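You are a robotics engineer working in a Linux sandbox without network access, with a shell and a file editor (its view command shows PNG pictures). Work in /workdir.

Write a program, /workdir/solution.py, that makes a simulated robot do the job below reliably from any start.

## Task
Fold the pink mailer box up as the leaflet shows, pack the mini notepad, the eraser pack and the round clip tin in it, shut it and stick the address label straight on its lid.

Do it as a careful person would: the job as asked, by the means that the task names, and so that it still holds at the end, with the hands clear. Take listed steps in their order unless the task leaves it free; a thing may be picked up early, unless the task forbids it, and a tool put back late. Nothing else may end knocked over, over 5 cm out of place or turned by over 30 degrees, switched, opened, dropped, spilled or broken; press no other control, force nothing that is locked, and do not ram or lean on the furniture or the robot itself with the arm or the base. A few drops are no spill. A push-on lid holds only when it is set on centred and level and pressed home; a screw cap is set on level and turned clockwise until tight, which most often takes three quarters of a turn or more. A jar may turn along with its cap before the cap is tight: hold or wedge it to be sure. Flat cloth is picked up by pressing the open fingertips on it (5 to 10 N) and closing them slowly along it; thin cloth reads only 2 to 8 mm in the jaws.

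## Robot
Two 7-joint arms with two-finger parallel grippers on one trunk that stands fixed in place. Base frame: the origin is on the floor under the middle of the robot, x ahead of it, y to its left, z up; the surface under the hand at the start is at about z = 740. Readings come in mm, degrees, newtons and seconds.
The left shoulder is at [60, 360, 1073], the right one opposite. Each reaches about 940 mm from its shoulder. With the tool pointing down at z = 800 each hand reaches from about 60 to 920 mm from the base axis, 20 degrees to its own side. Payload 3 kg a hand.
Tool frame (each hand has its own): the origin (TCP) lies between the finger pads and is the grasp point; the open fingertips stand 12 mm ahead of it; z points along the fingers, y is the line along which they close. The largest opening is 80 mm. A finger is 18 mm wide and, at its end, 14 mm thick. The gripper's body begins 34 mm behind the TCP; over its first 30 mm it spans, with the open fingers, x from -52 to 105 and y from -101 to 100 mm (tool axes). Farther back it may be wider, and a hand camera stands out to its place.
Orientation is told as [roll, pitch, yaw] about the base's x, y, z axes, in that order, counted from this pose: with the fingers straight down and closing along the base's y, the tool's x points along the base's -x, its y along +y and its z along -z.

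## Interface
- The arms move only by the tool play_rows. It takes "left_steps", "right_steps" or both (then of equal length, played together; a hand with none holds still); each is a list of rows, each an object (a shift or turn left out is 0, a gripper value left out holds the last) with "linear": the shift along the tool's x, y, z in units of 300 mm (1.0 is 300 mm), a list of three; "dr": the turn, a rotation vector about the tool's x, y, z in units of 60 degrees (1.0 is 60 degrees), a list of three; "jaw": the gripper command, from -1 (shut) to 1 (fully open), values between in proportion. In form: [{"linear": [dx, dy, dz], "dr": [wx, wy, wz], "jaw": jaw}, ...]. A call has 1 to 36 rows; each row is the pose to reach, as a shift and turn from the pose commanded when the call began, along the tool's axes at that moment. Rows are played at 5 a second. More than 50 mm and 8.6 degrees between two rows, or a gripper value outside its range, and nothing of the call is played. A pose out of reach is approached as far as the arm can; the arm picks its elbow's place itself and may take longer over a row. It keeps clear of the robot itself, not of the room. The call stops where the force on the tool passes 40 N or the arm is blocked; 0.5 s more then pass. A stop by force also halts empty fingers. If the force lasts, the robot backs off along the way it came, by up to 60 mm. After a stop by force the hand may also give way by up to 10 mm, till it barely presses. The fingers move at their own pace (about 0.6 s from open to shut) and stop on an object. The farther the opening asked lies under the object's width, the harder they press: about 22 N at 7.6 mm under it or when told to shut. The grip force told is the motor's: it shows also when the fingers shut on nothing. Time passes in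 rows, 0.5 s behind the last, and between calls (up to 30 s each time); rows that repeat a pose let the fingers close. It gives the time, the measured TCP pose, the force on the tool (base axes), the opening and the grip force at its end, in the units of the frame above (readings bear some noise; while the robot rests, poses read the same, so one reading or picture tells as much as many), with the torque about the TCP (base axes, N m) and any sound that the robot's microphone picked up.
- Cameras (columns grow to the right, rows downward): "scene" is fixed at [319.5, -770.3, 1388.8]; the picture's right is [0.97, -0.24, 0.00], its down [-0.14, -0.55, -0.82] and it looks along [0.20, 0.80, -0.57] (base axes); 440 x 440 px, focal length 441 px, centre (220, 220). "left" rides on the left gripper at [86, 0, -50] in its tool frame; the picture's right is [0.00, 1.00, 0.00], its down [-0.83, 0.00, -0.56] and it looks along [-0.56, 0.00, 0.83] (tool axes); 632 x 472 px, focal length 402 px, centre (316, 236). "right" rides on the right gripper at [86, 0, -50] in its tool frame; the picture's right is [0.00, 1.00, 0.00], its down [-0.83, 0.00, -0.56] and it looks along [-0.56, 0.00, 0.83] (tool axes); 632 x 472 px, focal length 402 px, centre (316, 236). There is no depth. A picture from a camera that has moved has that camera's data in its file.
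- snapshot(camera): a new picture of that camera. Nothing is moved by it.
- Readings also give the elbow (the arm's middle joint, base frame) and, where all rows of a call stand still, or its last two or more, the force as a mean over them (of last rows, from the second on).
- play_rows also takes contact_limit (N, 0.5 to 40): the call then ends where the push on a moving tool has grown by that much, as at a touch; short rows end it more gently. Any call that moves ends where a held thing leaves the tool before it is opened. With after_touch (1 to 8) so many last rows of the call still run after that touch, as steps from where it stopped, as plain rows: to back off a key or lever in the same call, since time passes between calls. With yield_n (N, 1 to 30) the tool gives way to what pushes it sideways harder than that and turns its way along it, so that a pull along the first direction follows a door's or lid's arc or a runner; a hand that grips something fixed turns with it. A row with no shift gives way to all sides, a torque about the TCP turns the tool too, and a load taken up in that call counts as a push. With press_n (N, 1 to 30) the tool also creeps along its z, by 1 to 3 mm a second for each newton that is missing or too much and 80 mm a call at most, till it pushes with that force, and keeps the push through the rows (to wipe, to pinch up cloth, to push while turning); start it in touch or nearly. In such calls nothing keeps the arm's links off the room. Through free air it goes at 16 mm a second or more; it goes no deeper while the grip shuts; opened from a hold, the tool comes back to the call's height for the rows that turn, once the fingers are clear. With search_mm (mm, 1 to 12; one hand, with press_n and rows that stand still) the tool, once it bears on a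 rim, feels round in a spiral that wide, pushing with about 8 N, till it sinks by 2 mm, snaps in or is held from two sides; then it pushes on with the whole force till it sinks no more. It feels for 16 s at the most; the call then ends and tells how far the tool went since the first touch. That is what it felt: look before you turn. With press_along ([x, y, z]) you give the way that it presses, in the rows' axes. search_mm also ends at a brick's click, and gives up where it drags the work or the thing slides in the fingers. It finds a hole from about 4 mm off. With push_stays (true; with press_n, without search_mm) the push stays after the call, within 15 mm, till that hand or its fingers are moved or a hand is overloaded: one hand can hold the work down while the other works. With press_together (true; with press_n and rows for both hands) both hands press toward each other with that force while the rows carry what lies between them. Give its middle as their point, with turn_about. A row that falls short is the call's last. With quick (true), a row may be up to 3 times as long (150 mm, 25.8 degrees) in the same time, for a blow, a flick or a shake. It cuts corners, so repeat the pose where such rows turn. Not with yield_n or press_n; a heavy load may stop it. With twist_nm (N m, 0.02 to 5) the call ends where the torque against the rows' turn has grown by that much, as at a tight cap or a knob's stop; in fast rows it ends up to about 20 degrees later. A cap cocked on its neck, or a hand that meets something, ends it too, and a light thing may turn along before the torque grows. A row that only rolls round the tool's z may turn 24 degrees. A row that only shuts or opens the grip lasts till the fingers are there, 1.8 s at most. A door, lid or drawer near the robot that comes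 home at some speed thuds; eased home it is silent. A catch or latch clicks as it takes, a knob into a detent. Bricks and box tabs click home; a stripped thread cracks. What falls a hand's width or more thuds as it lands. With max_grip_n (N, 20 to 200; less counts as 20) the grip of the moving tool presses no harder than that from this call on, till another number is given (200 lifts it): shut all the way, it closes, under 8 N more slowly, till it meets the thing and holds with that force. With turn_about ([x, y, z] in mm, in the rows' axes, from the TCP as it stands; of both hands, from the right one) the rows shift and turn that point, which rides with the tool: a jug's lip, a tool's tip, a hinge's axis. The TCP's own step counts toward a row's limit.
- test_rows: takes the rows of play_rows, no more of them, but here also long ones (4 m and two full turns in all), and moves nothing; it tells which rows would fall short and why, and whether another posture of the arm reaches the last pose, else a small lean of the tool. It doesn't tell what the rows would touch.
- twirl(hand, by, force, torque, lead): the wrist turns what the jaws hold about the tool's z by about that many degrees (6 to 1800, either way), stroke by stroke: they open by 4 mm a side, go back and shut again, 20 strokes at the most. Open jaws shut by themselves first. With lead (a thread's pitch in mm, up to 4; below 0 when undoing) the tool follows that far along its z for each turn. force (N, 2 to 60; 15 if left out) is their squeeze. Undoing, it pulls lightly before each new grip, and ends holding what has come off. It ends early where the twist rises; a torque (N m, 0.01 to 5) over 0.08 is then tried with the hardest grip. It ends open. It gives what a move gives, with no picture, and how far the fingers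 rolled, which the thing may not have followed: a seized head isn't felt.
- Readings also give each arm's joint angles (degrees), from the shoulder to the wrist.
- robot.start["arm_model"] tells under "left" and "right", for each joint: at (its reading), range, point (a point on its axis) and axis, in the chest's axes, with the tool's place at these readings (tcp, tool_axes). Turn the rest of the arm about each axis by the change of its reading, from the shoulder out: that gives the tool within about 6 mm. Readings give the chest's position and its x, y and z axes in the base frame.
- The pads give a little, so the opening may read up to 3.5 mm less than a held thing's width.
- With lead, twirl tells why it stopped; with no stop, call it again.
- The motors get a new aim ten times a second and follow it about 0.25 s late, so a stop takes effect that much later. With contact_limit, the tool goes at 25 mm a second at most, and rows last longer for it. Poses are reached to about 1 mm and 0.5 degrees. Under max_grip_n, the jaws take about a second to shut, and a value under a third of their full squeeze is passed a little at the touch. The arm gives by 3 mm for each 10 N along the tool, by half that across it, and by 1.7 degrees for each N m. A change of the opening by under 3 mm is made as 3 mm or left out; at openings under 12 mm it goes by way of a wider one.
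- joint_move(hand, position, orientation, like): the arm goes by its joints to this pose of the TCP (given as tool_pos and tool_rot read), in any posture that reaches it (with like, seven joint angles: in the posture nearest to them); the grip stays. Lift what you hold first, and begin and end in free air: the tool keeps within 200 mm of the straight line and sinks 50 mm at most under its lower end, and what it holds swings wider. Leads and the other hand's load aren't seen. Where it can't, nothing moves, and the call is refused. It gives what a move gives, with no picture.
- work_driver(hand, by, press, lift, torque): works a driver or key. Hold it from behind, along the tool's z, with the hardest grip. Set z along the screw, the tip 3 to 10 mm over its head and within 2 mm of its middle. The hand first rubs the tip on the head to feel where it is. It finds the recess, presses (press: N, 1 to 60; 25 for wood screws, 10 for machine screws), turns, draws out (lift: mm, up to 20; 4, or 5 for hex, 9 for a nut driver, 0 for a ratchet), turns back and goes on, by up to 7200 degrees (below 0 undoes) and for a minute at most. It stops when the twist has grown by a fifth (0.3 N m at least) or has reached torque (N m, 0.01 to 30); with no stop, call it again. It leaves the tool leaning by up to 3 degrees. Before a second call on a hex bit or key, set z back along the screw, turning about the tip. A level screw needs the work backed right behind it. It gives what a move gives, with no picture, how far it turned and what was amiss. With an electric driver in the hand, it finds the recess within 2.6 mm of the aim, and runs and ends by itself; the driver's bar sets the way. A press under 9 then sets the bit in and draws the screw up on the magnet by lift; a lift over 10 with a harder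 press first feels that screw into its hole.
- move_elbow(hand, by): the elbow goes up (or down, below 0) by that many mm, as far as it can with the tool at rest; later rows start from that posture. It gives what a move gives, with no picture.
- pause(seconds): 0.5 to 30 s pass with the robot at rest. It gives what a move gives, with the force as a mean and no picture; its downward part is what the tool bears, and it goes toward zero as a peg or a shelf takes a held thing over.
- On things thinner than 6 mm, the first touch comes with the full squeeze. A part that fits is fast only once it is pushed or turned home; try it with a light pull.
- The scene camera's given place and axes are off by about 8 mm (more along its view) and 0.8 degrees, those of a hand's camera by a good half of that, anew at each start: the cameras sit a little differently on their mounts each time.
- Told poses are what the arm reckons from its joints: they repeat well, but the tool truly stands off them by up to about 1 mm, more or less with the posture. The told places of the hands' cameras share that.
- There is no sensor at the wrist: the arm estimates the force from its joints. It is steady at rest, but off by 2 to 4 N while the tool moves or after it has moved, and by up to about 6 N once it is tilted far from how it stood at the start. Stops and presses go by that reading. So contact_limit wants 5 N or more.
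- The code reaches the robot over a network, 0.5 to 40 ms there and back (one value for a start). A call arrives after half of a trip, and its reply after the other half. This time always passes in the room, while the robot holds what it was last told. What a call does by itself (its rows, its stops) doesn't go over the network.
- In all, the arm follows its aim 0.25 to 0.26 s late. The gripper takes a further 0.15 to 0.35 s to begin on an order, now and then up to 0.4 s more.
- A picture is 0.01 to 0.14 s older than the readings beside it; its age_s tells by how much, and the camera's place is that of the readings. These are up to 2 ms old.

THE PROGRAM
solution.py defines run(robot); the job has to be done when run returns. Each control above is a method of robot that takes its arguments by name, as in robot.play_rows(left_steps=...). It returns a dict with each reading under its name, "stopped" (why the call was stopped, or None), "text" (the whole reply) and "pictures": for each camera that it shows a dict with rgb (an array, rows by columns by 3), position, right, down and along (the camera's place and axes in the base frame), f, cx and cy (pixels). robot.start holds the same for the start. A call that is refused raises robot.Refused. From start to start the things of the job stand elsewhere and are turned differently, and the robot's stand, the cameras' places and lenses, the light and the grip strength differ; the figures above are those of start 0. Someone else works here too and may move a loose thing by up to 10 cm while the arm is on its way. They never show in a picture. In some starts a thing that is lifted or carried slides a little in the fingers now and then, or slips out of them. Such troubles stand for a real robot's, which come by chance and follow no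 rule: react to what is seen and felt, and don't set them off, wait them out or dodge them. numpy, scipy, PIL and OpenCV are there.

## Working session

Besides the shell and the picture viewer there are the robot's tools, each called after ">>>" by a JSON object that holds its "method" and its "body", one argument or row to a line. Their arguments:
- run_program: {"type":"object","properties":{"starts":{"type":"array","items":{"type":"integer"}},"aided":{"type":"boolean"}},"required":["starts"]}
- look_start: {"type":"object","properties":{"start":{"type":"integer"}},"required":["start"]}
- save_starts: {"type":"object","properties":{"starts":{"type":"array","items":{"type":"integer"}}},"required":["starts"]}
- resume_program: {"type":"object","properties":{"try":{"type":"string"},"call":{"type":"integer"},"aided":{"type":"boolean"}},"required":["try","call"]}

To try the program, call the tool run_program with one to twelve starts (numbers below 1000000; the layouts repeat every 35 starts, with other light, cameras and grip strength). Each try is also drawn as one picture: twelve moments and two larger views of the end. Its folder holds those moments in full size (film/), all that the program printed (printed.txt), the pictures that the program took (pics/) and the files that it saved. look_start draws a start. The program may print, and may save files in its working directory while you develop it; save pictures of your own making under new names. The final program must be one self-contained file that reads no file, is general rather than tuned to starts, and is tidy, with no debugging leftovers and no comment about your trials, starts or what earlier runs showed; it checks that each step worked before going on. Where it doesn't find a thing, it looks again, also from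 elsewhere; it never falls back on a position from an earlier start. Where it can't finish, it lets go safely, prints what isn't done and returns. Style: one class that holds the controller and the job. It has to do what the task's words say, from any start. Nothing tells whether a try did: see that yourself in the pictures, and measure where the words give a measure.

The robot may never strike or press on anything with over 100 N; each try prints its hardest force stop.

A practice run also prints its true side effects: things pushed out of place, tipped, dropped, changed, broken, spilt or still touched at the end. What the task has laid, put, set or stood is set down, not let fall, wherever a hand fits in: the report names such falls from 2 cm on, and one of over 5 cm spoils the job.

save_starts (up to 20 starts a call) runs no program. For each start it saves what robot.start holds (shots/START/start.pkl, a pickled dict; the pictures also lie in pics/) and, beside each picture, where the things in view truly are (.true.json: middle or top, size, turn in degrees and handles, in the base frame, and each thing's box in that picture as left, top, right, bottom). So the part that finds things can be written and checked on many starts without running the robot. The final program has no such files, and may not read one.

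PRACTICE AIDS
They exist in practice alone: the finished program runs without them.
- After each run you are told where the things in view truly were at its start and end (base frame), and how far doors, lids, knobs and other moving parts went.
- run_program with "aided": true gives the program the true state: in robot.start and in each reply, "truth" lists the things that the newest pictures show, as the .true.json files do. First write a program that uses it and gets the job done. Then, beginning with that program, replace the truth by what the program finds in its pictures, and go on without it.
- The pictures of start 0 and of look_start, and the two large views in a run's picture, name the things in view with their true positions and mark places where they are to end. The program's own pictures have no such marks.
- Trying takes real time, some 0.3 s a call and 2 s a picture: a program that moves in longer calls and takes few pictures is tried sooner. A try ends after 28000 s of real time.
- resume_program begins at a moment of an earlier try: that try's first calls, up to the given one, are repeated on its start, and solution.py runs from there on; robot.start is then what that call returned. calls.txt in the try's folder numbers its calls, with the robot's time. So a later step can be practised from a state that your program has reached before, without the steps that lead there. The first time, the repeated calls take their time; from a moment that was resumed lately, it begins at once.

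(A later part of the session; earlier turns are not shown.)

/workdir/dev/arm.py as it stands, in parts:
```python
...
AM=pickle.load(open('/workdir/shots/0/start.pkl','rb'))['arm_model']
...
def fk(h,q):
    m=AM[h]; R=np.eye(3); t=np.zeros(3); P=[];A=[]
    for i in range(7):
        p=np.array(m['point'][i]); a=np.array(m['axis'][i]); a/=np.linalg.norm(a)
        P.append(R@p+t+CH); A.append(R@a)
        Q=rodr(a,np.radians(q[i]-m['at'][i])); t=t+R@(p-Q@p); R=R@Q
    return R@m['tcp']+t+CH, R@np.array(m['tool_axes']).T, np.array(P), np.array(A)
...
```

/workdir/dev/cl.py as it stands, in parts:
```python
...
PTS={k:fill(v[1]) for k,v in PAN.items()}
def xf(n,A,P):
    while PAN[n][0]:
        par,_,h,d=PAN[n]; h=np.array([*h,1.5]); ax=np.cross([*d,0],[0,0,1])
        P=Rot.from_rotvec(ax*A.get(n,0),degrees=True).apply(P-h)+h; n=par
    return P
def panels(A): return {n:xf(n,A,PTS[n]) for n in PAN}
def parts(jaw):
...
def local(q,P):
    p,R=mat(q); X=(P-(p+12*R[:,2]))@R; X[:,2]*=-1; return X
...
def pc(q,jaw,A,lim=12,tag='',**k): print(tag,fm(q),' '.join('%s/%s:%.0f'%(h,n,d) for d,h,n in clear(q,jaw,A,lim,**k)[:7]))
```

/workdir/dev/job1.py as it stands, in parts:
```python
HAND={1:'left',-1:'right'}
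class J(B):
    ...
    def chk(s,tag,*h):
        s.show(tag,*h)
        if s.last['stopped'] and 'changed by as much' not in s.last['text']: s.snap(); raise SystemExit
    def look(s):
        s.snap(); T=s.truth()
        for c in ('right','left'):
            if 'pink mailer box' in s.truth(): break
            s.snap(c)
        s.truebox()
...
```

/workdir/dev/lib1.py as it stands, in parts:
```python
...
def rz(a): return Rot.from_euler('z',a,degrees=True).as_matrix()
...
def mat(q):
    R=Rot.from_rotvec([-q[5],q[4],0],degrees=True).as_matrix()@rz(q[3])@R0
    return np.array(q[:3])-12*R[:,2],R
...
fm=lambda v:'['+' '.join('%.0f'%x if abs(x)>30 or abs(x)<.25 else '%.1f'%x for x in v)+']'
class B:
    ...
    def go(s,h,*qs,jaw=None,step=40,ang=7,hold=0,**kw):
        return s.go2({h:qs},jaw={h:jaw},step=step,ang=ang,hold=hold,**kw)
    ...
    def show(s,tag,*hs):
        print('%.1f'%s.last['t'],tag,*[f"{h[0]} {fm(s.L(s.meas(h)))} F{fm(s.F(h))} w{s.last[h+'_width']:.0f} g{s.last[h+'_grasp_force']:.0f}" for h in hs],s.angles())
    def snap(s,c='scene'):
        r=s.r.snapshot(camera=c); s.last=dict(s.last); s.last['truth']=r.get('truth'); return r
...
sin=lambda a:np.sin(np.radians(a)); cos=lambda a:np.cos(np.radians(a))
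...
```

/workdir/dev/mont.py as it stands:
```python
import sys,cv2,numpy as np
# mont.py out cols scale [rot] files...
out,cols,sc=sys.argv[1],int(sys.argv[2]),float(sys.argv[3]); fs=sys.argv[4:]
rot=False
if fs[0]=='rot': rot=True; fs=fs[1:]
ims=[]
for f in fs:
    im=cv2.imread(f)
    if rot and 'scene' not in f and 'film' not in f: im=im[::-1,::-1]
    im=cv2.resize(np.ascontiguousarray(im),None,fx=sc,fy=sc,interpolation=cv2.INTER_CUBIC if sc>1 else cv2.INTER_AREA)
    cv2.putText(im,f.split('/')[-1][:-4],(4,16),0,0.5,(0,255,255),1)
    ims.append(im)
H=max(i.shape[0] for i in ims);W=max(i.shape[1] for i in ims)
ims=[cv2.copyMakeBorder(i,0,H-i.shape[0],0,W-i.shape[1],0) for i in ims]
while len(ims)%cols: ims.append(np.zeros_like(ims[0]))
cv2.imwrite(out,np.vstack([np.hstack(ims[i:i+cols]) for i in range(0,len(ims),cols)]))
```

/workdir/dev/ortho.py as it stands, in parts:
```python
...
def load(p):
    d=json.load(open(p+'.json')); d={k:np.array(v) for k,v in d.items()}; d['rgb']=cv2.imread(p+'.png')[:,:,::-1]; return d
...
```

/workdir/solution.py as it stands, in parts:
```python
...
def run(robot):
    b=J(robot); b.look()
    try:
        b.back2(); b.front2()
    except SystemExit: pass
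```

```bash
cd /workdir; cat >> dev/cl.py <<'E'
def dist(q,jaw,P):
    X=local(q,P); best=1e9,None
    for hn,b in parts(jaw).items():
        b=np.array(b,float); d=abs(X-b.mean(1))-(b[:,1]-b[:,0])/2
        d=(np.linalg.norm(np.maximum(d,0),axis=1)+np.minimum(d.max(1),0)).min()-1.5
        if d<best[0]: best=d,hn
    return best
def push(qs,jaw,A,name,f0=0,n=6,lim=8,dirn=1):
    """quasi-static: how far the panel is pushed along the path"""
    f=f0; qs=[np.array(q,float) for q in qs]
    for i,q in enumerate(qs):
        for k in (range(1,n+1) if i else [n]):
            p=qs[i-1]+(q-qs[i-1])*k/n if i else q
            while dist(p,jaw,xf(name,dict(A,**{name:f}),PTS[name]))[0]<0 and abs(f)<170: f+=dirn
        pc(q,jaw,dict(A,**{name:f}),lim,tag='%4d'%f)
E
cat > /tmp/t.py <<'E'
import sys; sys.path.insert(0,'/workdir/dev')
from cl import *
def earpose(th,end,sg,f,yaw,lam,az,r=42,e=42,b=12):
    a=np.array([end*cos(th),0,sin(th)]); n=np.array([-end*sin(th),0,cos(th)]); o=np.array([0,sg,0.])
    d=cos(f)*o+sin(f)*n; m=-sin(f)*o+cos(f)*n
    return np.r_[np.array([end*56.4,sg*90,1.5])+r*a+e*d-b*m,yaw,-lam*cos(az),lam*sin(az)*sg]
A=dict(fw=80,bw=75,ld=5,rfe=0)
E=lambda f,yaw,lam,az,r,e,b: earpose(75,1,-1,f,yaw,lam,az,r,e,b)
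push([E(0,40,36,40,30,85,26),E(0,40,36,40,30,48,26),E(15,40,36,40,30,46,20),E(35,38,34,38,30,42,17),E(60,32,29,32,30,41,16),E(85,25,24,25,31,41,15),E(110,18,18,18,32,41,14),E(135,10,15,10,33,41,14)],0,A,'rbe')
print()
A=dict(fw=80,bw=75,ld=5,rbe=81)
E=lambda f,r,e,b: np.r_[earpose(80,-1,-1,f,0,0,0,r,e,b)[:3],0,-14,0]
push([E(0,90,44,22),E(0,35,44,22),E(20,35,44,14),E(45,35,44,16),E(70,35,44,16),E(90,35,44,15),E(112,35,44,16),E(135,35,44,16)],0,A,'rfe')
E
python /tmp/t.py
```

```text
   0 [89 -175 23.7 40 -27.6 -23.1] cam/table:8
  96 [89 -138 23.7 40 -27.6 -23.1] block/rlw:-12 body/rbe:0 cam/riw:5 body2/rlw:5 cam/table:8
  96 [71 -140 28.6 40 -27.6 -23.1] block/rlw:-2
  96 [54 -134 33 38 -26.8 -20.9] block/rlw:6
  96 [38 -124 38 32 -24.6 -15.4] body2/fw:6
  96 [26.2 -109 42 25.0 -21.8 -10.1] mid+1/rbe:5 tip+1/rbe:5 cam/rfe:7
 115 [22.8 -89 44 18.0 -17.1 -5.6] tip+1/rbe:0 mid+1/rbe:3
 137 [27.4 -71 43 10.0 -14.8 -2.6] tip+1/rbe:0 mid+1/rbe:6 tip-1/rbe:7

   0 [-94 -134 86 0 -14.0 0] 
   0 [-84 -134 32 0 -14.0 0] 
  23 [-61 -136 36 0 -14.0 0] mid+1/rfe:0 tip+1/rfe:1 top+1/rfe:3 tip-1/rfe:7 mid-1/rfe:8
  52 [-43 -132 39 0 -14.0 0] mid+1/rfe:0 top+1/rfe:3 tip+1/rfe:3
  78 [-27.1 -120 42 0 -14.0 0] mid+1/rfe:0 top+1/rfe:2 tip+1/rfe:5
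 100 [-19.1 -105 44 0 -14.0 0] mid+1/rfe:0 top+1/rfe:3 tip+1/rfe:5
 122 [-16.4 -88 44 0 -14.0 0] mid+1/rfe:0 tip+1/rfe:5 top+1/rfe:6
 142 [-20.7 -70 43 0 -14.0 0] mid+1/rfe:0 tip+1/rfe:3
```

```bash
cd /workdir; cat > /tmp/t.py <<'E'
import sys; sys.path.insert(0,'/workdir/dev')
from cl import *
from scipy.optimize import differential_evolution as de
A=dict(fw=80,bw=75,ld=5,rfe=0)
pn=panels(A); oth=np.vstack([pn[k] for k in('rlw','ld','bw','rfe','fw','riw','row')])[::3]; ear=pn['rbe']
a=np.array([cos(75),0,sin(75)]); n=np.array([-sin(75),0,cos(75)])
def cost(v):
    q=np.array([v[0],v[1],v[2],v[3],v[4],v[5]])
    d1=dist(q,0,oth)[0]; d2=dist(q,0,ear)[0]
    R=mat(q)[1]; cor=np.array([[x,y,0] for x in(-9,9) for y in(-14,14)])@R.T+q[:3]
    back=-(cor-[56.4,0,1.5])@n; ov=max(min(142.5+c[1],b) for c,b in zip(cor,back))
    ov=max([142.5+c[1] for c,b in zip(cor,back) if b>2]+[-20])
    return -min(d1,d2+2,ov-8)+.02*np.hypot(v[4],v[5])
r=de(cost,[(60,110),(-170,-120),(25,55),(-20,110),(-40,15),(-40,0)],maxiter=25,popsize=10,seed=1,polish=False)
print(r.x,r.fun); pc(r.x,0,A,15)
E
time python /tmp/t.py
```

```text
[ 109.4 -125.8   31.2  -14.2   13.4  -37.2] -18.182388553779493
 [109 -126 31 -14.2 13.4 -37] body/table:5 body2/table:13
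real	0m10.231s
user	0m10.158s
sys	0m0.196s
```

```bash
cd /workdir; cat > /tmp/t.py <<'E'
import sys; sys.path.insert(0,'/workdir/dev')
from cl import *
from scipy.optimize import differential_evolution as de
A=dict(fw=80,bw=75,ld=5,rfe=0)
pn=panels(A); oth=np.vstack([pn[k] for k in('rlw','ld','bw','rfe','fw','riw','row')])[::3]; ear=pn['rbe']
oth=np.vstack([oth,xf('rfe',dict(A,rfe=81),PTS['rfe'])[::3]])
a=np.array([cos(75),0,sin(75)]); n=np.array([-sin(75),0,cos(75)])
def tab(q):
    p,R=mat(q); tip=p+12*R[:,2]
    return min((np.array([[x,y,-z] for x in b[0] for y in b[1] for z in b[2]])@R.T+tip)[:,2].min() for b in parts(0).values())
def cost(v):
    q=np.array(v[:6])
    d1=min(dist(q+np.r_[n*k,0,0,0],0,oth)[0] for k in(0,12,24,36)); d2=dist(q,0,ear)[0]
    R=mat(q)[1]; cor=np.array([[x,y,0] for x in(-9,9) for y in(-14,14)])@R.T+q[:3]
    back=-(cor-[56.4,0,1.5])@n
    ov=max([min(142.5+c[1],51-(c-[56.4,0,1.5])@a+6) for c,b in zip(cor,back) if b>2]+[-20])
    return -min(d1,d2+2,ov-7,tab(q)-12)+.02*np.hypot(v[4],v[5])
for yr in((-30,30),(30,80),(80,130)):
  r=de(cost,[(60,110),(-170,-120),(25,55),yr,(-45,15),(-45,0)],maxiter=25,popsize=10,seed=1,polish=False)
  print(r.x,r.fun); pc(r.x,0,A,18);pc(r.x+np.r_[n*30,0,0,0],0,dict(A,rbe=35),18)
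E
time python /tmp/t.py
```

```text
[  91.9 -141.4   43.5   23.3  -25.4  -35. ] -2.275246113084137
 [92 -141 43 23.3 -25.4 -35] tip+1/rbe:1 mid+1/rbe:3 body/rlw:3 body2/rlw:4 top+1/rlw:11 block/rlw:11 tip-1/rbe:12
 [63 -141 51 23.3 -25.4 -35] tip+1/rbe:5 mid+1/rbe:7 block/rlw:13
[  92.9 -143.6   45.5   76.5  -34.1  -26.8] -1.1440513140078319
 [93 -144 46 76 -34 -26.8] mid+1/rbe:1 tip+1/rbe:2 block/rlw:3 body2/rlw:7 body/rlw:12 top+1/rbe:15 tip-1/rbe:16
 [64 -144 53 76 -34 -26.8] mid+1/rbe:5 tip+1/rbe:5 body2/rfe:6 body/rfe:8 body/rlw:17 tip-1/rbe:18
[  92.3 -142.5   45.    86.   -30.5  -29.6] -2.2456571073481655
 [92 -142 45 86 -31 -29.6] tip+1/rbe:1 mid+1/rbe:1 block/rlw:5 body2/rlw:5 body/rlw:11 tip-1/rbe:15 top+1/rbe:15
 [63 -142 53 86 -31 -29.6] tip+1/rbe:5 mid+1/rbe:6 body2/rfe:9 body/rfe:9 body/rlw:11 body2/rlw:12 tip-1/rbe:16
real	1m53.938s
user	1m54.010s
sys	0m0.088s
```

```bash
cd /workdir; cat > /tmp/t.py <<'E'
import sys; sys.path.insert(0,'/workdir/dev')
from cl import *
def ep(th,end,sg,f,r,e,b):
    a=np.array([end*cos(th),0,sin(th)]); n=np.array([-end*sin(th),0,cos(th)]); o=np.array([0,sg,0.])
    return np.array([end*56.4,sg*90,1.5])+r*a+e*(cos(f)*o+sin(f)*n)-b*(cos(f)*n-sin(f)*o)
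A=dict(fw=80,bw=75,ld=5,rfe=81)
E=lambda f,yaw,lx,ly,r,e,b: np.r_[ep(75,1,-1,f,r,e,b),yaw,lx,ly]
push([E(0,28,-24,-34,48,85,20),E(0,28,-24,-34,48,50,20),E(15,28,-24,-34,44,48,18),E(35,28,-24,-30,38,44,17),E(60,25,-22,-20,34,42,16),E(85,20,-19,-10,33,41,15),E(110,10,-15,-4,33,41,15),E(133,0,-12,0,33,41,15)],0,A,'rbe',lim=12)
E
python /tmp/t.py
```

```text
   0 [88 -175 43 28.0 -24.0 -34] 
   5 [88 -140 43 28.0 -24.0 -34] tip+1/rbe:1 mid+1/rbe:1 block/rlw:5 body/rlw:6 body2/rlw:6
  26 [73 -141 43 28.0 -24.0 -34] mid+1/rbe:0 block/rlw:2 tip+1/rbe:5
  43 [55 -136 41 28.0 -24.0 -30.0] mid+1/rbe:1 tip+1/rbe:5 block/rlw:9 top+1/rbe:11
  66 [38 -125 42 25.0 -22.0 -20.0] mid+1/rbe:1 tip+1/rbe:5 top+1/rbe:11
  91 [26.8 -109 44 20.0 -19.0 -10.0] mid+1/rbe:0 tip+1/rbe:2 top+1/rbe:12
 113 [22.8 -90 45 10.0 -15.0 -4.0] tip+1/rbe:0 mid+1/rbe:0 tip-1/rbe:11 cam/fw:12
 135 [26.1 -73 44 0 -12.0 0] tip+1/rbe:0 mid+1/rbe:2 tip-1/rbe:9
```

```bash
cd /workdir; cat >> dev/job1.py <<'E'
    def ep(s,th,end,sg,f,r,e,b):
        a=np.array([end*cos(th),0,sin(th)]); n=np.array([-end*sin(th),0,cos(th)]); o=np.array([0,sg,0.])
        return np.array([end*56.4,sg*90,1.5])+r*a+e*(cos(f)*o+sin(f)*n)-b*(cos(f)*n-sin(f)*o)
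    def ears(s,sg):
        W=s.W; h=HAND[sg]; o=HAND[-sg]
        E=lambda f,yaw,lx,ly,r,e,b: W(*s.ep(75,1,sg,f,r,e,b),-sg*yaw,lx,-sg*ly)
        s.go(h,W(-40,sg*190,150,-sg*20,-20,sg*20),W(80,sg*200,100,-sg*28,-24,sg*34),E(0,28,-24,-34,48,85,20),jaw=0); s.chk('b0',h,o)
        s.go(h,E(0,28,-24,-34,48,50,21),E(15,28,-24,-34,44,48,18),E(35,28,-24,-30,38,44,17),E(60,25,-22,-20,34,42,16),step=8,ang=4); s.snap(); s.chk('b60',h,o)
        s.go(h,E(85,20,-19,-10,33,41,15),E(110,10,-15,-4,33,41,15),E(125,3,-13,-1,33,41,15),step=8,ang=4); s.snap(); s.chk('b125',h,o)
        s.go(h,E(140,0,-12,0,33,41,15),step=2); s.snap(); s.chk('b140',h,o)
        s.last=s.r.pause(seconds=4); s.snap(); s.chk('held',h,o)
        s.go(h,E(110,0,-12,0,33,43,15),E(75,0,-12,0,33,48,18),W(0,sg*125,110,0,-14,0),step=20); s.snap(); s.chk('free',h,o)
        E=lambda f,r,e,b: W(*s.ep(80,-1,sg,f,r,e,b),0,-16,0)
        s.go(h,E(0,110,44,22),E(0,35,44,22))
        s.go(h,*[E(f,35,43,16) for f in(20,45,70,90,110,122)],step=8); s.snap(); s.chk('f122',h,o)
        s.go(h,E(136,35,43,16),step=2); s.snap(); s.chk('f136',h,o)
        s.last=s.r.pause(seconds=4); s.snap(); s.chk('held',h,o)
        s.go(h,E(110,35,45,16),E(75,35,50,18),W(-20,sg*130,130,0,-10,0),step=20); s.snap(); s.chk('free',h,o)
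E
cat > dev/mk.sh <<'E'
#!/bin/bash
# usage: mk.sh 'statements'
cd /workdir; cat dev/lib1.py dev/job1.py > solution.py
printf 'def run(robot):\n    b=J(robot); b.look()\n    try:\n        %s\n    except SystemExit: pass\n' "$1" >> solution.py; python -m py_compile solution.py
E
chmod +x dev/mk.sh; dev/mk.sh "b.ears(-1); b.look()"
```

```text
(no output)
```

>>> {"method": "resume_program", "body": {
  "try": "029_start0",
  "call": 115,
  "aided": true
}}

```text
start 0: the program ran to its end; ended at 213 s after 7 calls; force stops 1, the hardest at 40 N; side effects: order box right dust is still touched; order box right back ear is still touched; order box left inner is still touched; picture: runs/030_start0/film.png
truly, at the start (base frame, mm): pink mailer box middle [461.0, -8.0, 741.0], turned -100.0 degrees; mini notepad middle [459.0, 330.0, 748.0], turned -101.0 degrees; pink mailer box inside top [464.0, -9.0, 743.0], turned -100.0 degrees; eraser pack middle [623.0, 186.0, 748.0], turned -102.0 degrees; round clip tin middle [407.0, 236.0, 748.0], turned 23.0 degrees; address label middle [624.0, -355.0, 815.0], turned -104.0 degrees; pink mailer box right lid wing middle [619.0, -146.0, 741.0], turned to 0.0 degrees (shut 90.0, open 0.0); pink mailer box right back ear middle [528.0, -137.0, 741.0], turned to 0.0 degrees (shut 90.0, open 0.0); pink mailer box lid middle [638.0, -40.0, 741.0], turned to -0.0 degrees (shut 90.0, open 0.0); pink mailer box right outer wall middle [438.0, -134.0, 741.0], turned to -0.0 degrees (shut 90.0, open 0.0); pink mailer box back wall middle [550.0, -24.0, 741.0], turned to -0.0 degrees (shut 90.0, open 0.0); pink mailer box right wall top middle [431.0, -171.0, 741.0], turned to 0.0 degrees (shut 90.0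, open 0.0); label feeder middle [666.0, -365.0, 777.0], turned -104.0 degrees; pink mailer box right inner wall middle [424.0, -208.0, 741.0], turned to 0.0 degrees (shut 90.0, open 0.0); pink mailer box tuck flap middle [722.0, -56.0, 741.0], turned to -0.0 degrees (shut 90.0, open 0.0); pink mailer box right front ear middle [352.0, -105.0, 741.0], turned to -0.0 degrees (shut 90.0, open 0.0)
truly, at the end (base frame, mm): pink mailer box middle [446.0, 21.0, 744.0], turned -100.0 degrees; eraser pack middle [623.0, 186.0, 748.0], turned -102.0 degrees; address label middle [624.0, -355.0, 815.0], turned -104.0 degrees; pink mailer box left inner wall middle [483.0, 221.0, 741.0], turned to 0.5 degrees (shut 90.0, open 0.0); pink mailer box right back ear middle [475.0, -86.0, 785.0], turned to 63.9 degrees (shut 90.0, open 0.0); pink mailer box left outer wall middle [469.0, 147.0, 742.0], turned to 1.3 degrees (shut 90.0, open 0.0); pink mailer box right outer wall middle [424.0, -105.0, 745.0], turned to -1.5 degrees (shut 90.0, open 0.0); pink mailer box right wall top middle [417.0, -142.0, 745.0], turned to 0.7 degrees (shut 90.0, open 0.0); pink mailer box right front ear middle [364.0, -80.0, 779.0], turned to -1.2 degrees (shut 90.0, open 0.0); pink mailer box left back ear middle [534.0, 123.0, 772.0], turned to 0.5 degrees (shut 90.0, open 0.0); pink mailer box right lid wing middle [505.0, -83.0, 869.0], turned to 60.1 degrees (shut 90.0, open 0.0); pink mailer box right inner wall middle [410.0, -179.0, 746.0], turned to 0.8 degrees (shut 90.0, open 0.0); pink mailer box back wall middle [514.0, 10.0, 776.0], turned to 69.4 degrees (shut 90.0, open 0.0); pink mailer box left lid wing middle [562.0, 112.0, 858.0], turned to 0.1 degrees (shut 90.0, open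 0.0); pink mailer box front wall middle [385.0, 33.0, 777.0], turned to 80.2 degrees (shut 90.0, open 0.0); pink mailer box lid middle [543.0, 6.0, 861.0], turned to 3.1 degrees (shut 90.0, open 0.0)
truly, parts that move: pink mailer box right lid wing turns from 90 (shut) to 0 (open) degrees: 0 at the start, 0 to 60.1 on the way, 60.1 at the end; pink mailer box right back ear turns from 90 (shut) to 0 (open) degrees: 0 at the start, -0.8 to 64 on the way, 63.9 at the end; pink mailer box lid turns from 90 (shut) to 0 (open) degrees: -0 at the start, -0 to 12.8 on the way, 3.1 at the end; pink mailer box right outer wall turns from 90 (shut) to 0 (open) degrees: -0 at the start, -9.3 to -0 on the way, -1.5 at the end; pink mailer box back wall turns from 90 (shut) to 0 (open) degrees: -0 at the start, -0 to 134.9 on the way, 69.4 at the end; pink mailer box right wall top turns from 90 (shut) to 0 (open) degrees: 0 at the start, 0 to 2.5 on the way, 0.7 at the end; pink mailer box right inner wall turns from 90 (shut) to 0 (open) degrees: 0 at the start, 0 to 2.2 on the way, 0.8 at the end; pink mailer box tuck flap turns from 90 (shut) to 0 (open) degrees: -0 at the start, -0.8 to 3.3 on the way, -0.8 at the end
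207.0 b0 r [89 -176 43 27.9 -24.1 -34] F[-0 1.5 -0.7] w0 g17 l [-5.4 196 5.5 271 -0.4 18.0] F[-6.0 -0.6 23.8] w66 g0 box[439 -9.0 742],-12,0
210.5 b60 r [38 -128 43 24.7 -21.8 -20.4] F[3.0 -3.7 1.3] w0 g17 l [-5.4 197 5.4 271 -0.4 17.9] F[-5.1 -0.7 24.1] w66 g1 bw=102 fw=80 low=2 ld=5 riw=2 rlw=4 row=-9 rwt=2 box[440 -8.0 747],-12,3
   | the right forearm leant on something, up to 39 N
   | hardest press of base, trunk or arm so far: 37 N
   | stopped in row 11 (right hand): the arm was blocked (forearm on something outside); the commanded pose is now the measured one
213.1 b125 r [30 -95 50 9.1 -15.4 -4.5] F[-1.9 0.5 0.6] w0 g17 l [-4.5 200 5.8 272 -0.5 17.7] F[-1.5 1.3 3.4] w66 g0 bw=69 fw=80 ld=3 rbe=64 rlw=60 box[446 21.0 743],-10,1
```

```bash
cd /workdir; ls runs/030_start0/pics; cat dev/arm.py; python dev/mont.py view/a.png 3 1.2 runs/030_start0/pics/*.png
```

```text
149_scene.json
149_scene.png
150_scene.json
150_scene.png
153_scene.json
153_scene.png
155_scene.json
155_scene.png
156_scene.json
156_scene.png
import numpy as np, pickle
from scipy.spatial.transform import Rotation as Rot
AM=pickle.load(open('/workdir/shots/0/start.pkl','rb'))['arm_model']
CH=np.array([0,0,1073.])
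def rodr(a,t):
    K=np.array([[0,-a[2],a[1]],[a[2],0,-a[0]],[-a[1],a[0],0]]); return np.eye(3)+np.sin(t)*K+(1-np.cos(t))*K@K
def fk(h,q):
    m=AM[h]; R=np.eye(3); t=np.zeros(3); P=[];A=[]
    for i in range(7):
        p=np.array(m['point'][i]); a=np.array(m['axis'][i]); a/=np.linalg.norm(a)
        P.append(R@p+t+CH); A.append(R@a)
        Q=rodr(a,np.radians(q[i]-m['at'][i])); t=t+R@(p-Q@p); R=R@Q
    return R@m['tcp']+t+CH, R@np.array(m['tool_axes']).T, np.array(P), np.array(A)
def jac(p,P,A): return np.vstack([np.cross(A,p-P).T/300,A.T])
def ik(h,p,R,q,rest=None,it=30,gain=.0):
    q=np.array(q,float); lo,hi=np.array(AM[h]['range']).T
    for k in range(it):
        p0,Ra,P,A=fk(h,q); e=np.r_[(p-p0)/300,Rot.from_matrix(R@Ra.T).as_rotvec()]
        J=jac(p0,P,A); Ji=J.T@np.linalg.inv(J@J.T+1e-4*np.eye(6)); d=Ji@e
        if rest is not None: d+=gain*(np.eye(7)-Ji@J)@np.radians(rest-q)
        d*=min(1,.3/max(abs(d).max(),1e-9)); q=np.clip(q+np.degrees(d),lo,hi)
        if abs(d).max()<1e-4: break
    return q,np.linalg.norm(e[:3])*300,np.degrees(np.linalg.norm(e[3:]))
```

View /workdir/runs/030_start0/film.png

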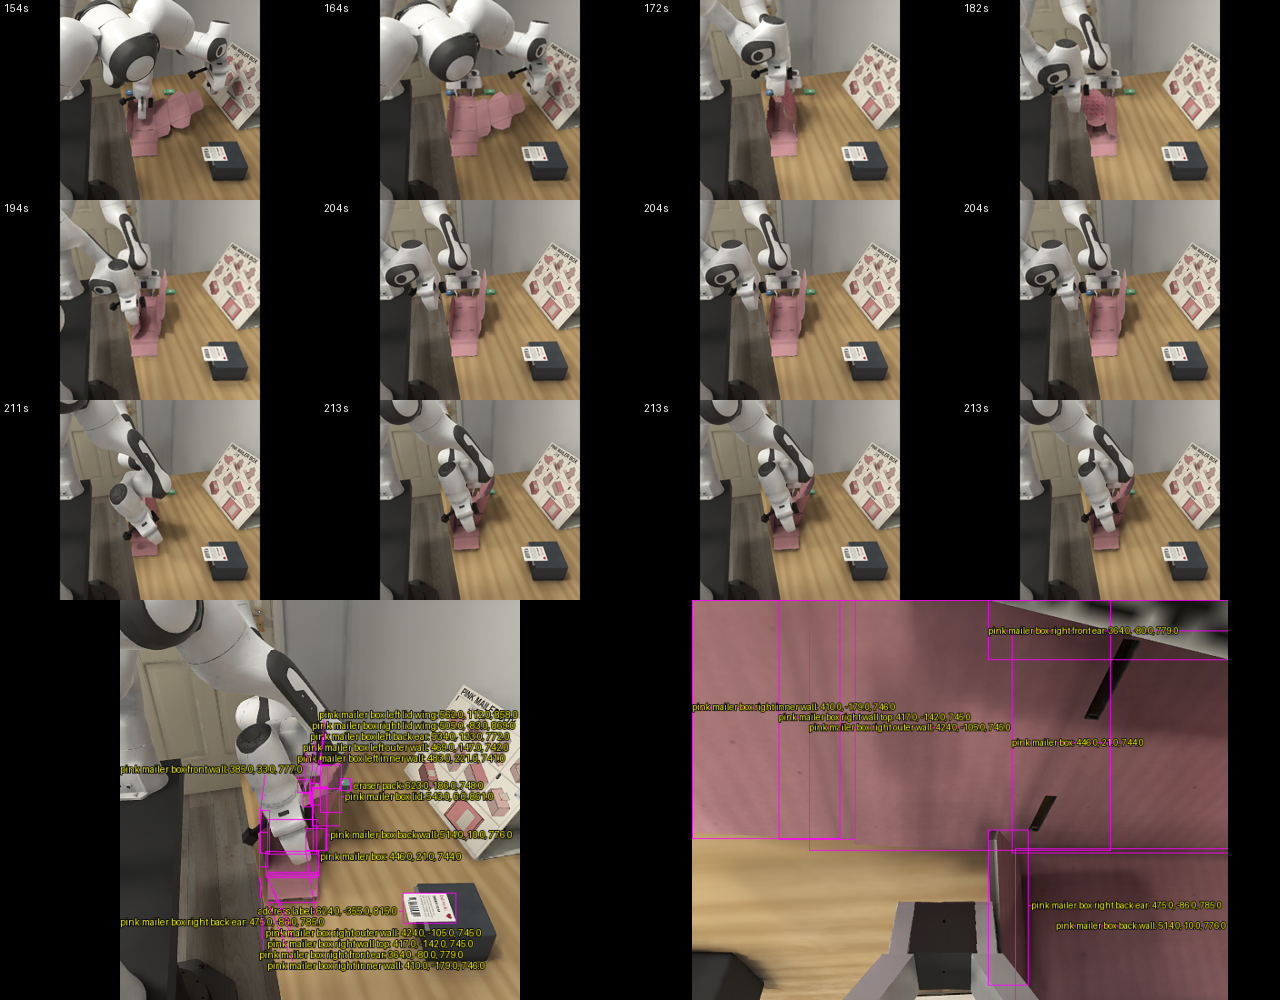

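```bash
cd /workdir; cat > /tmp/t.py <<'E'
import sys,pickle; sys.path.insert(0,'/workdir/dev')
from cl import *
import arm
L=pickle.load(open('runs/030_start0/log.pkl','rb'))
box=np.array([439,-9,740.]); R=rz(12)
for l in L:
  for h in('right','left'):
    q=l[h+'_joint angles']; p,Rt,P,A=arm.fk(h,q)
    print(h[0],fm(q),'tcp',fm(R@(p-box)),'elb',fm(R@(P[3]-box)),'P5',fm(R@(P[4]-box)),'P6',fm(R@(P[5]-box)),'A6',np.round(R@A[5],2).tolist(),'P7',fm(R@(P[6]-box)))
print(arm.AM['right'])
E
python /tmp/t.py
```

```text
r [-21.4 25.1 36 141 153 18.5 -160] tcp [85 -182 51] elb [-98 -406 591] P5 [52 -248 264] P6 [52 -248 264] A6 [0.76, -0.65, -0.08] P7 [46 -236 126]
l [3.0 26.4 18.8 142 44 13.8 -124] tcp [-5.4 200 16.7] elb [-235 289 581] P5 [-78 215 229] P6 [-78 215 229] A6 [-0.58, 0.77, -0.26] P7 [-6.0 231 112]
r [48 21.5 -14.2 138 162 8.6 -138] tcp [33 -131 53] elb [-185 -267 598] P5 [-14.8 -128 272] P6 [-14.8 -128 272] A6 [0.88, -0.43, 0.2] P7 [-2.9 -165 139]
l [3.1 26.4 18.7 142 44 13.7 -124] tcp [-5.2 200 16.7] elb [-235 289 581] P5 [-78 215 229] P6 [-78 215 229] A6 [-0.58, 0.78, -0.26] P7 [-5.8 231 112]
r [49 30 -9.6 120 164 -18.0 -121] tcp [27.1 -96 61] elb [-175 -227 565] P5 [3.2 -31 275] P6 [3.2 -31 275] A6 [0.9, -0.38, 0.22] P7 [0.6 -104 157]
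l [3.1 26.2 18.4 142 44 13.7 -124] tcp [-4.7 203 17.4] elb [-236 289 582] P5 [-78 217 229] P6 [-78 217 229] A6 [-0.58, 0.78, -0.25] P7 [-5.5 234 113]
{'at': [14.03, 5.42, 5.63, 121.48, -0.67, 53.12, 20.0], 'range': [[-164.0, 164.0], [-99.0, 99.0], [-164.0, 164.0], [6.0, 174.0], [-164.0, 164.0], [-33.0, 179.0], [-209.0, 119.0]], 'point': [[60.0, -360.0, 0.0], [60.0, -360.0, 0.0], [89.0, -352.8, 314.6], [166.3, -325.1, 306.8], [501.8, -203.8, 142.4], [501.8, -203.8, 142.4], [584.4, -173.7, 35.4]], 'axis': [[0.0, 0.0, 1.0], [-0.2425, 0.9702, 0.0], [0.0917, 0.0229, 0.9955], [-0.336, 0.9418, 0.0093], [0.7516, 0.274, -0.6001], [-0.3426, 0.9395, -0.0001], [0.0002, 0.0, -1.0]], 'slides': [False, False, False, False, False, False, False], 'tcp': [584.5, -173.7, -64.6], 'tool_axes': [[-1.0, -0.0006, -0.0002], [-0.0006, 1.0, 0.0], [0.0002, 0.0, -1.0]]}
```

View /workdir/view/a.png

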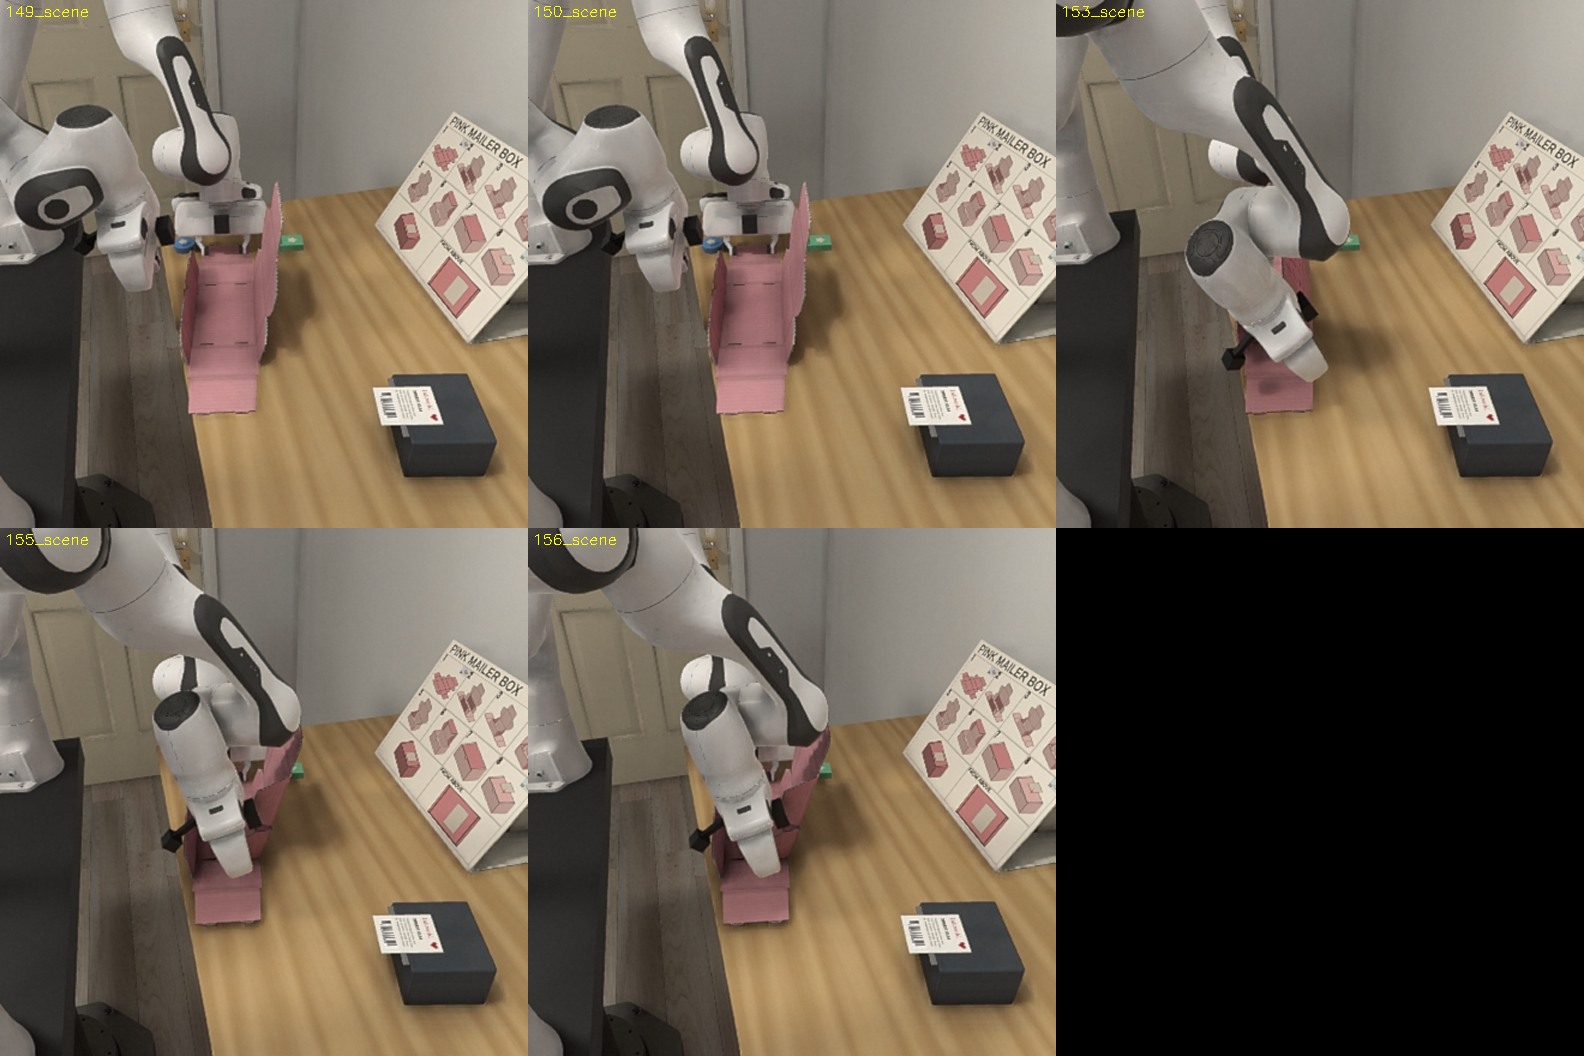

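```bash
cd /workdir; python - <<'E'
s=open('dev/lib1.py').read()
s=s.replace("""g{s.last[h+'_grasp_force']:.0f}" for h in hs]""","""g{s.last[h+'_grasp_force']:.0f} j{s.last[h+'_joint angles'][4]:.0f},{s.last[h+'_joint angles'][5]:.0f},{s.last[h+'_joint angles'][6]:.0f} e{s.last[h+'_elbow'][2]-740:.0f}" for h in hs]""")
open('dev/lib1.py','w').write(s)
s=open('dev/job1.py').read()
s=s.replace("""        s.go(h,W(-40,sg*190,150,-sg*20,-20,sg*20),W(80,sg*200,100,-sg*28,-24,sg*34),E(0,28,-24,-34,48,85,20),jaw=0); s.chk('b0',h,o)
""","""        s.go(h,W(-20,sg*190,150,-sg*20,0,0),jaw=0); s.chk('pre',h)
        s.elbow(h,350); s.chk('elb',h)
        s.go(h,W(80,sg*200,100,-sg*28,-10,sg*25)); s.chk('b-1',h)
        s.go(h,E(0,28,-24,-34,48,85,20),jaw=0); s.chk('b0',h,o)
""")
s+="""    def elbow(s,h,z):
        s.last=s.r.move_elbow(hand=h,by=float(z+740-s.last[h+'_elbow'][2])); print(s.last['text'][:200].split('t:')[0])
"""
open('dev/job1.py','w').write(s)
E
dev/mk.sh "b.ears(-1); b.look()"
```

```text
(no output)
```

>>> {"method": "resume_program", "body": {
  "try": "029_start0",
  "call": 115,
  "aided": true
}}

```text
start 0: the program ran to its end; ended at 216 s after 10 calls; force stops 1, the hardest at 40 N; side effects: order box right dust is still touched; order box left inner is still touched; order box right back ear is still touched; picture: runs/031_start0/film.png
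truly, at the start (base frame, mm): pink mailer box middle [461.0, -8.0, 741.0], turned -100.0 degrees; mini notepad middle [459.0, 330.0, 748.0], turned -101.0 degrees; pink mailer box inside top [464.0, -9.0, 743.0], turned -100.0 degrees; eraser pack middle [623.0, 186.0, 748.0], turned -102.0 degrees; round clip tin middle [407.0, 236.0, 748.0], turned 23.0 degrees; address label middle [624.0, -355.0, 815.0], turned -104.0 degrees; pink mailer box right lid wing middle [619.0, -146.0, 741.0], turned to 0.0 degrees (shut 90.0, open 0.0); pink mailer box right back ear middle [528.0, -137.0, 741.0], turned to 0.0 degrees (shut 90.0, open 0.0); pink mailer box lid middle [638.0, -40.0, 741.0], turned to -0.0 degrees (shut 90.0, open 0.0); pink mailer box right outer wall middle [438.0, -134.0, 741.0], turned to -0.0 degrees (shut 90.0, open 0.0); pink mailer box back wall middle [550.0, -24.0, 741.0], turned to -0.0 degrees (shut 90.0, open 0.0); pink mailer box right wall top middle [431.0, -171.0, 741.0], turned to 0.0 degrees (shut 90.0, open 0.0); label feeder middle [666.0, -365.0, 777.0], turned -104.0 degrees; pink mailer box right inner wall middle [424.0, -208.0, 741.0], turned to 0.0 degrees (shut 90.0, open 0.0); pink mailer box tuck flap middle [722.0, -56.0, 741.0], turned to -0.0 degrees (shut 90.0, open 0.0); pink mailer box right front ear middle [352.0, -105.0, 741.0], turned to -0.0 degrees (shut 90.0, open 0.0)
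truly, at the end (base frame, mm): pink mailer box middle [426.0, 8.0, 744.0], turned -107.0 degrees; eraser pack middle [623.0, 186.0, 748.0], turned -102.0 degrees; round clip tin middle [396.0, 239.0, 748.0], turned 25.0 degrees; address label middle [624.0, -355.0, 815.0], turned -104.0 degrees; pink mailer box left inner wall middle [486.0, 202.0, 741.0], turned to 0.2 degrees (shut 90.0, open 0.0); pink mailer box left wall top middle [475.0, 166.0, 742.0], turned to -0.2 degrees (shut 90.0, open 0.0); pink mailer box right back ear middle [436.0, -112.0, 779.0], turned to 25.9 degrees (shut 90.0, open 0.0); pink mailer box left outer wall middle [464.0, 130.0, 742.0], turned to 1.4 degrees (shut 90.0, open 0.0); pink mailer box right outer wall middle [389.0, -114.0, 746.0], turned to -1.7 degrees (shut 90.0, open 0.0); pink mailer box right lid wing middle [442.0, -106.0, 870.0], turned to -0.0 degrees (shut 90.0, open 0.0); pink mailer box right wall top middle [377.0, -151.0, 746.0], turned to 0.9 degrees (shut 90.0, open 0.0); pink mailer box left front ear middle [400.0, 137.0, 773.0], turned to -1.1 degrees (shut 90.0, open 0.0); pink mailer box left back ear middle [514.0, 102.0, 774.0], turned to -1.1 degrees (shut 90.0, open 0.0); pink mailer box right inner wall middle [367.0, -186.0, 747.0], turned to 1.0 degrees (shut 90.0, open 0.0); pink mailer box right front ear middle [333.0, -83.0, 779.0], turned to -1.2 degrees (shut 90.0, open 0.0); pink mailer box back wall middle [480.0, -8.0, 778.0], turned to 91.1 degrees (shut 90.0, open 0.0)
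truly, parts that move: pink mailer box right lid wing turns from 90 (shut) to 0 (open) degrees: 0 at the start, -0.4 to 0.1 on the way, -0 at the end; pink mailer box right back ear turns from 90 (shut) to 0 (open) degrees: 0 at the start, -0.8 to 40.4 on the way, 25.9 at the end; pink mailer box lid turns from 90 (shut) to 0 (open) degrees: -0 at the start, -0 to 5 on the way, 5 at the end; pink mailer box right outer wall turns from 90 (shut) to 0 (open) degrees: -0 at the start, -10 to -0 on the way, -1.7 at the end; pink mailer box back wall turns from 90 (shut) to 0 (open) degrees: -0 at the start, -0 to 91.2 on the way, 91.1 at the end; pink mailer box right wall top turns from 90 (shut) to 0 (open) degrees: 0 at the start, 0 to 1.3 on the way, 0.9 at the end; pink mailer box right inner wall turns from 90 (shut) to 0 (open) degrees: 0 at the start, 0 to 1.1 on the way, 1 at the end; pink mailer box tuck flap turns from 90 (shut) to 0 (open) degrees: -0 at the start, -0 to -0 on the way, -0 at the end
206.3 pre r [-20.1 -189 150 20.1 0 0] F[-1.8 1.8 -0.9] w0 g17 j35,36,-5 e640 box[439 -9.0 742],-12,0

208.4 elb r [-20.2 -189 151 20.1 -0 0] F[-2.5 1.4 0] w0 g18 j83,92,-33 e349 box[439 -9.0 742],-12,0
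210.0 b-1 r [80 -200 101 28.1 -10.1 -24.7] F[1.0 2.5 -1.0] w0 g17 j116,83,-64 e389 box[439 -9.0 742],-12,0
211.1 b0 r [88 -175 43 28.1 -24.0 -34] F[0.6 2.5 -0] w0 g18 j148,73,-75 e369 l [-5.4 196 5.5 271 -0.4 18.0] F[-6.3 -2.1 25.2] w66 g0 j44,14,-124 e581 box[439 -9.0 742],-12,0
214.6 b60 r [39 -129 44 24.6 -22.5 -20.6] F[0.3 -8.0 1.1] w0 g17 j133,52,-56 e395 l [-5.2 197 5.3 272 -0.6 17.9] F[-6.7 -0 26.3] w66 g1 j44,14,-124 e581 low=2 rbe=40 row=-10 box[441 -8.0 749],-12,4
   | stopped in row 4 (left hand): the force on the tool passed its limit at 40 N (the readings are from after the stop); the commanded pose is now the measured one
215.8 b125 r [35 -121 46 22.6 -21.0 -16.5] F[1.0 1.7 -0.4] w0 g17 j125,49,-50 e406 l [-5.8 198 6.1 272 -0.5 17.9] F[-2.5 -0.9 3.1] w66 g0 j44,14,-124 e582 bw=91 rbe=26 row=-2 box[426 8.0 744],-17,1
```

```bash
cd /workdir; cat > /tmp/t.py <<'E'
import sys; sys.path.insert(0,'/workdir/dev')
from cl import *
def ep(th,end,sg,f,r,e,b):
    a=np.array([end*cos(th),0,sin(th)]); n=np.array([-end*sin(th),0,cos(th)]); o=np.array([0,sg,0.])
    return np.array([end*56.4,sg*90,1.5])+r*a+e*(cos(f)*o+sin(f)*n)-b*(cos(f)*n-sin(f)*o)
A=dict(fw=80,bw=77,ld=5,rfe=0)
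C=lambda f: ep(77,1,-1,f,51,52.5,0)
for T0,o in(((89,-139,42),(28,-24,-34)),((87,-139,40),(10,-18,-34)),((87,-137,40),(45,-28,-30))):
  T=lambda f: np.r_[T0+C(f)-C(0),o]
  E=lambda f,yaw,lx,ly,r,e,b: np.r_[ep(77,1,-1,f,r,e,b),yaw,lx,ly]
  push([T(0)+[3,-30,0,0,0,0],T(0),T(15),T(30),T(45),T(60),E(85,20,-19,-16,43,43,15),E(110,10,-15,-6,42,43,15),E(133,0,-12,0,40,43,15)],0,A,'rbe',lim=12); print()
E
python /tmp/t.py
```

```text
   0 [92 -169 42 28.0 -24.0 -34] 
   7 [89 -139 42 28.0 -24.0 -34] mid+1/rbe:1 body2/rlw:2 body/rlw:2 tip+1/rbe:4 block/rlw:7 top+1/rlw:11 top+1/rbe:11
  23 [76 -137 45 28.0 -24.0 -34] block/rlw:-1 mid+1/rbe:0 tip+1/rbe:4 body2/rlw:12 body/rlw:12
  34 [63 -132 48 28.0 -24.0 -34] mid+1/rbe:0 tip+1/rbe:1 block/rlw:1
  51 [53 -124 50 28.0 -24.0 -34] tip+1/rbe:0 mid+1/rbe:1 block/rlw:5
  74 [45 -113 52 28.0 -24.0 -34] tip+1/rbe:0 mid+1/rbe:5 block/rlw:6
  88 [25.6 -109 53 20.0 -19.0 -16.0] tip+1/rbe:1 mid+1/rbe:9
 113 [21.5 -89 53 10.0 -15.0 -6.0] tip+1/rbe:0 mid+1/rbe:9 tip-1/rbe:11
 136 [24.8 -72 50 0 -12.0 0] tip+1/rbe:0 mid+1/rbe:9 tip-1/rbe:10 block/ld:12 block/rlw:12

   0 [90 -169 40 10.0 -18.0 -34] body/rlw:-3 body2/rlw:-3
   0 [87 -139 40 10.0 -18.0 -34] body2/rlw:-9 body/rlw:-8 tip+1/rbe:1 mid+1/rbe:2 tip-1/rbe:7 mid-1/rbe:7 top+1/rlw:7
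  17 [74 -137 43 10.0 -18.0 -34] body2/rlw:0 tip+1/rbe:1 body/rlw:2 mid+1/rbe:2 tip-1/rbe:9 mid-1/rbe:9 top+1/rlw:10
  34 [61 -132 46 10.0 -18.0 -34] tip+1/rbe:0 mid+1/rbe:3 block/rlw:4 body2/rlw:11 tip-1/rbe:11 mid-1/rbe:11
  54 [51 -124 48 10.0 -18.0 -34] block/rlw:-2 tip+1/rbe:0 mid+1/rbe:4 cam/rfe:12
  75 [43 -113 50 10.0 -18.0 -34] tip+1/rbe:0 block/rlw:2 mid+1/rbe:6 cam/rfe:10
  88 [25.6 -109 53 20.0 -19.0 -16.0] tip+1/rbe:1 mid+1/rbe:9
 113 [21.5 -89 53 10.0 -15.0 -6.0] tip+1/rbe:0 mid+1/rbe:9 tip-1/rbe:11
 136 [24.8 -72 50 0 -12.0 0] tip+1/rbe:0 mid+1/rbe:9 tip-1/rbe:10 block/ld:12 block/rlw:12

   0 [90 -167 40 45 -28.0 -30.0] block/rlw:12
  15 [87 -137 40 45 -28.0 -30.0] block/rlw:-9 mid+1/rbe:1 top+1/rbe:3 body2/rlw:7 body/rlw:9 tip+1/rbe:9 cam/riw:10
  28 [74 -135 43 45 -28.0 -30.0] block/rlw:-3 mid+1/rbe:0 top+1/rbe:6 tip+1/rbe:7
  42 [61 -130 46 45 -28.0 -30.0] mid+1/rbe:0 block/rlw:2 tip+1/rbe:5 top+1/rbe:8
  59 [51 -122 48 45 -28.0 -30.0] mid+1/rbe:1 tip+1/rbe:2 body2/fw:7 body2/rfe:8 top+1/rbe:11 body/fw:11
  81 [43 -111 50 45 -28.0 -30.0] tip+1/rbe:0 mid+1/rbe:5 body/fw:5 body2/fw:7 body2/rfe:8 tip-1/rbe:11
  88 [25.6 -109 53 20.0 -19.0 -16.0] tip+1/rbe:1 mid+1/rbe:9
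 113 [21.5 -89 53 10.0 -15.0 -6.0] tip+1/rbe:0 mid+1/rbe:9 tip-1/rbe:11
 136 [24.8 -72 50 0 -12.0 0] tip+1/rbe:0 mid+1/rbe:9 tip-1/rbe:10 block/ld:12 block/rlw:12
```

```bash
cd /workdir; python - <<'E'
s=open('dev/job1.py').read()
a=s.index("        s.go(h,W(80,sg*200,100"); b=s.index("        s.last=s.r.pause(seconds=4)")
s=s[:a]+"""        C=lambda f: s.ep(77,1,sg,f,51,52.5,0)
        T=lambda f,dx=0,dy=0: W(*(C(f)-C(0)+[89+dx,sg*(139+dy),42]),-sg*28,-24,sg*34)
        s.go(h,W(80,sg*200,100,-sg*28,-10,sg*25),T(0,6,32),T(0,6),jaw=0); s.snap(); s.chk('b0',h,o)
        for fs in((0,15,30),(45,60)):
            s.go(h,*[T(f) for f in fs],step=8,ang=4); s.snap(); s.chk('b%d'%fs[-1],h,o)
        s.go(h,E(85,20,-19,-16,42,43,15),step=8,ang=4); s.snap(); s.chk('b85',h,o)
        s.go(h,E(110,10,-15,-6,41,43,15),E(125,3,-13,-2,40,43,15),step=8,ang=4); s.snap(); s.chk('b125',h,o)
        s.go(h,E(138,0,-12,0,40,43,15),step=2); s.snap(); s.chk('b140',h,o)
"""+s[b:]
s=s.replace("E(110,0,-12,0,33,43,15),E(75,0,-12,0,33,48,18)","E(110,0,-12,0,40,43,15),E(75,0,-12,0,40,48,18)")
open('dev/job1.py','w').write(s)
E
dev/mk.sh "b.ears(-1); b.look()"
```

```text
(no output)
```

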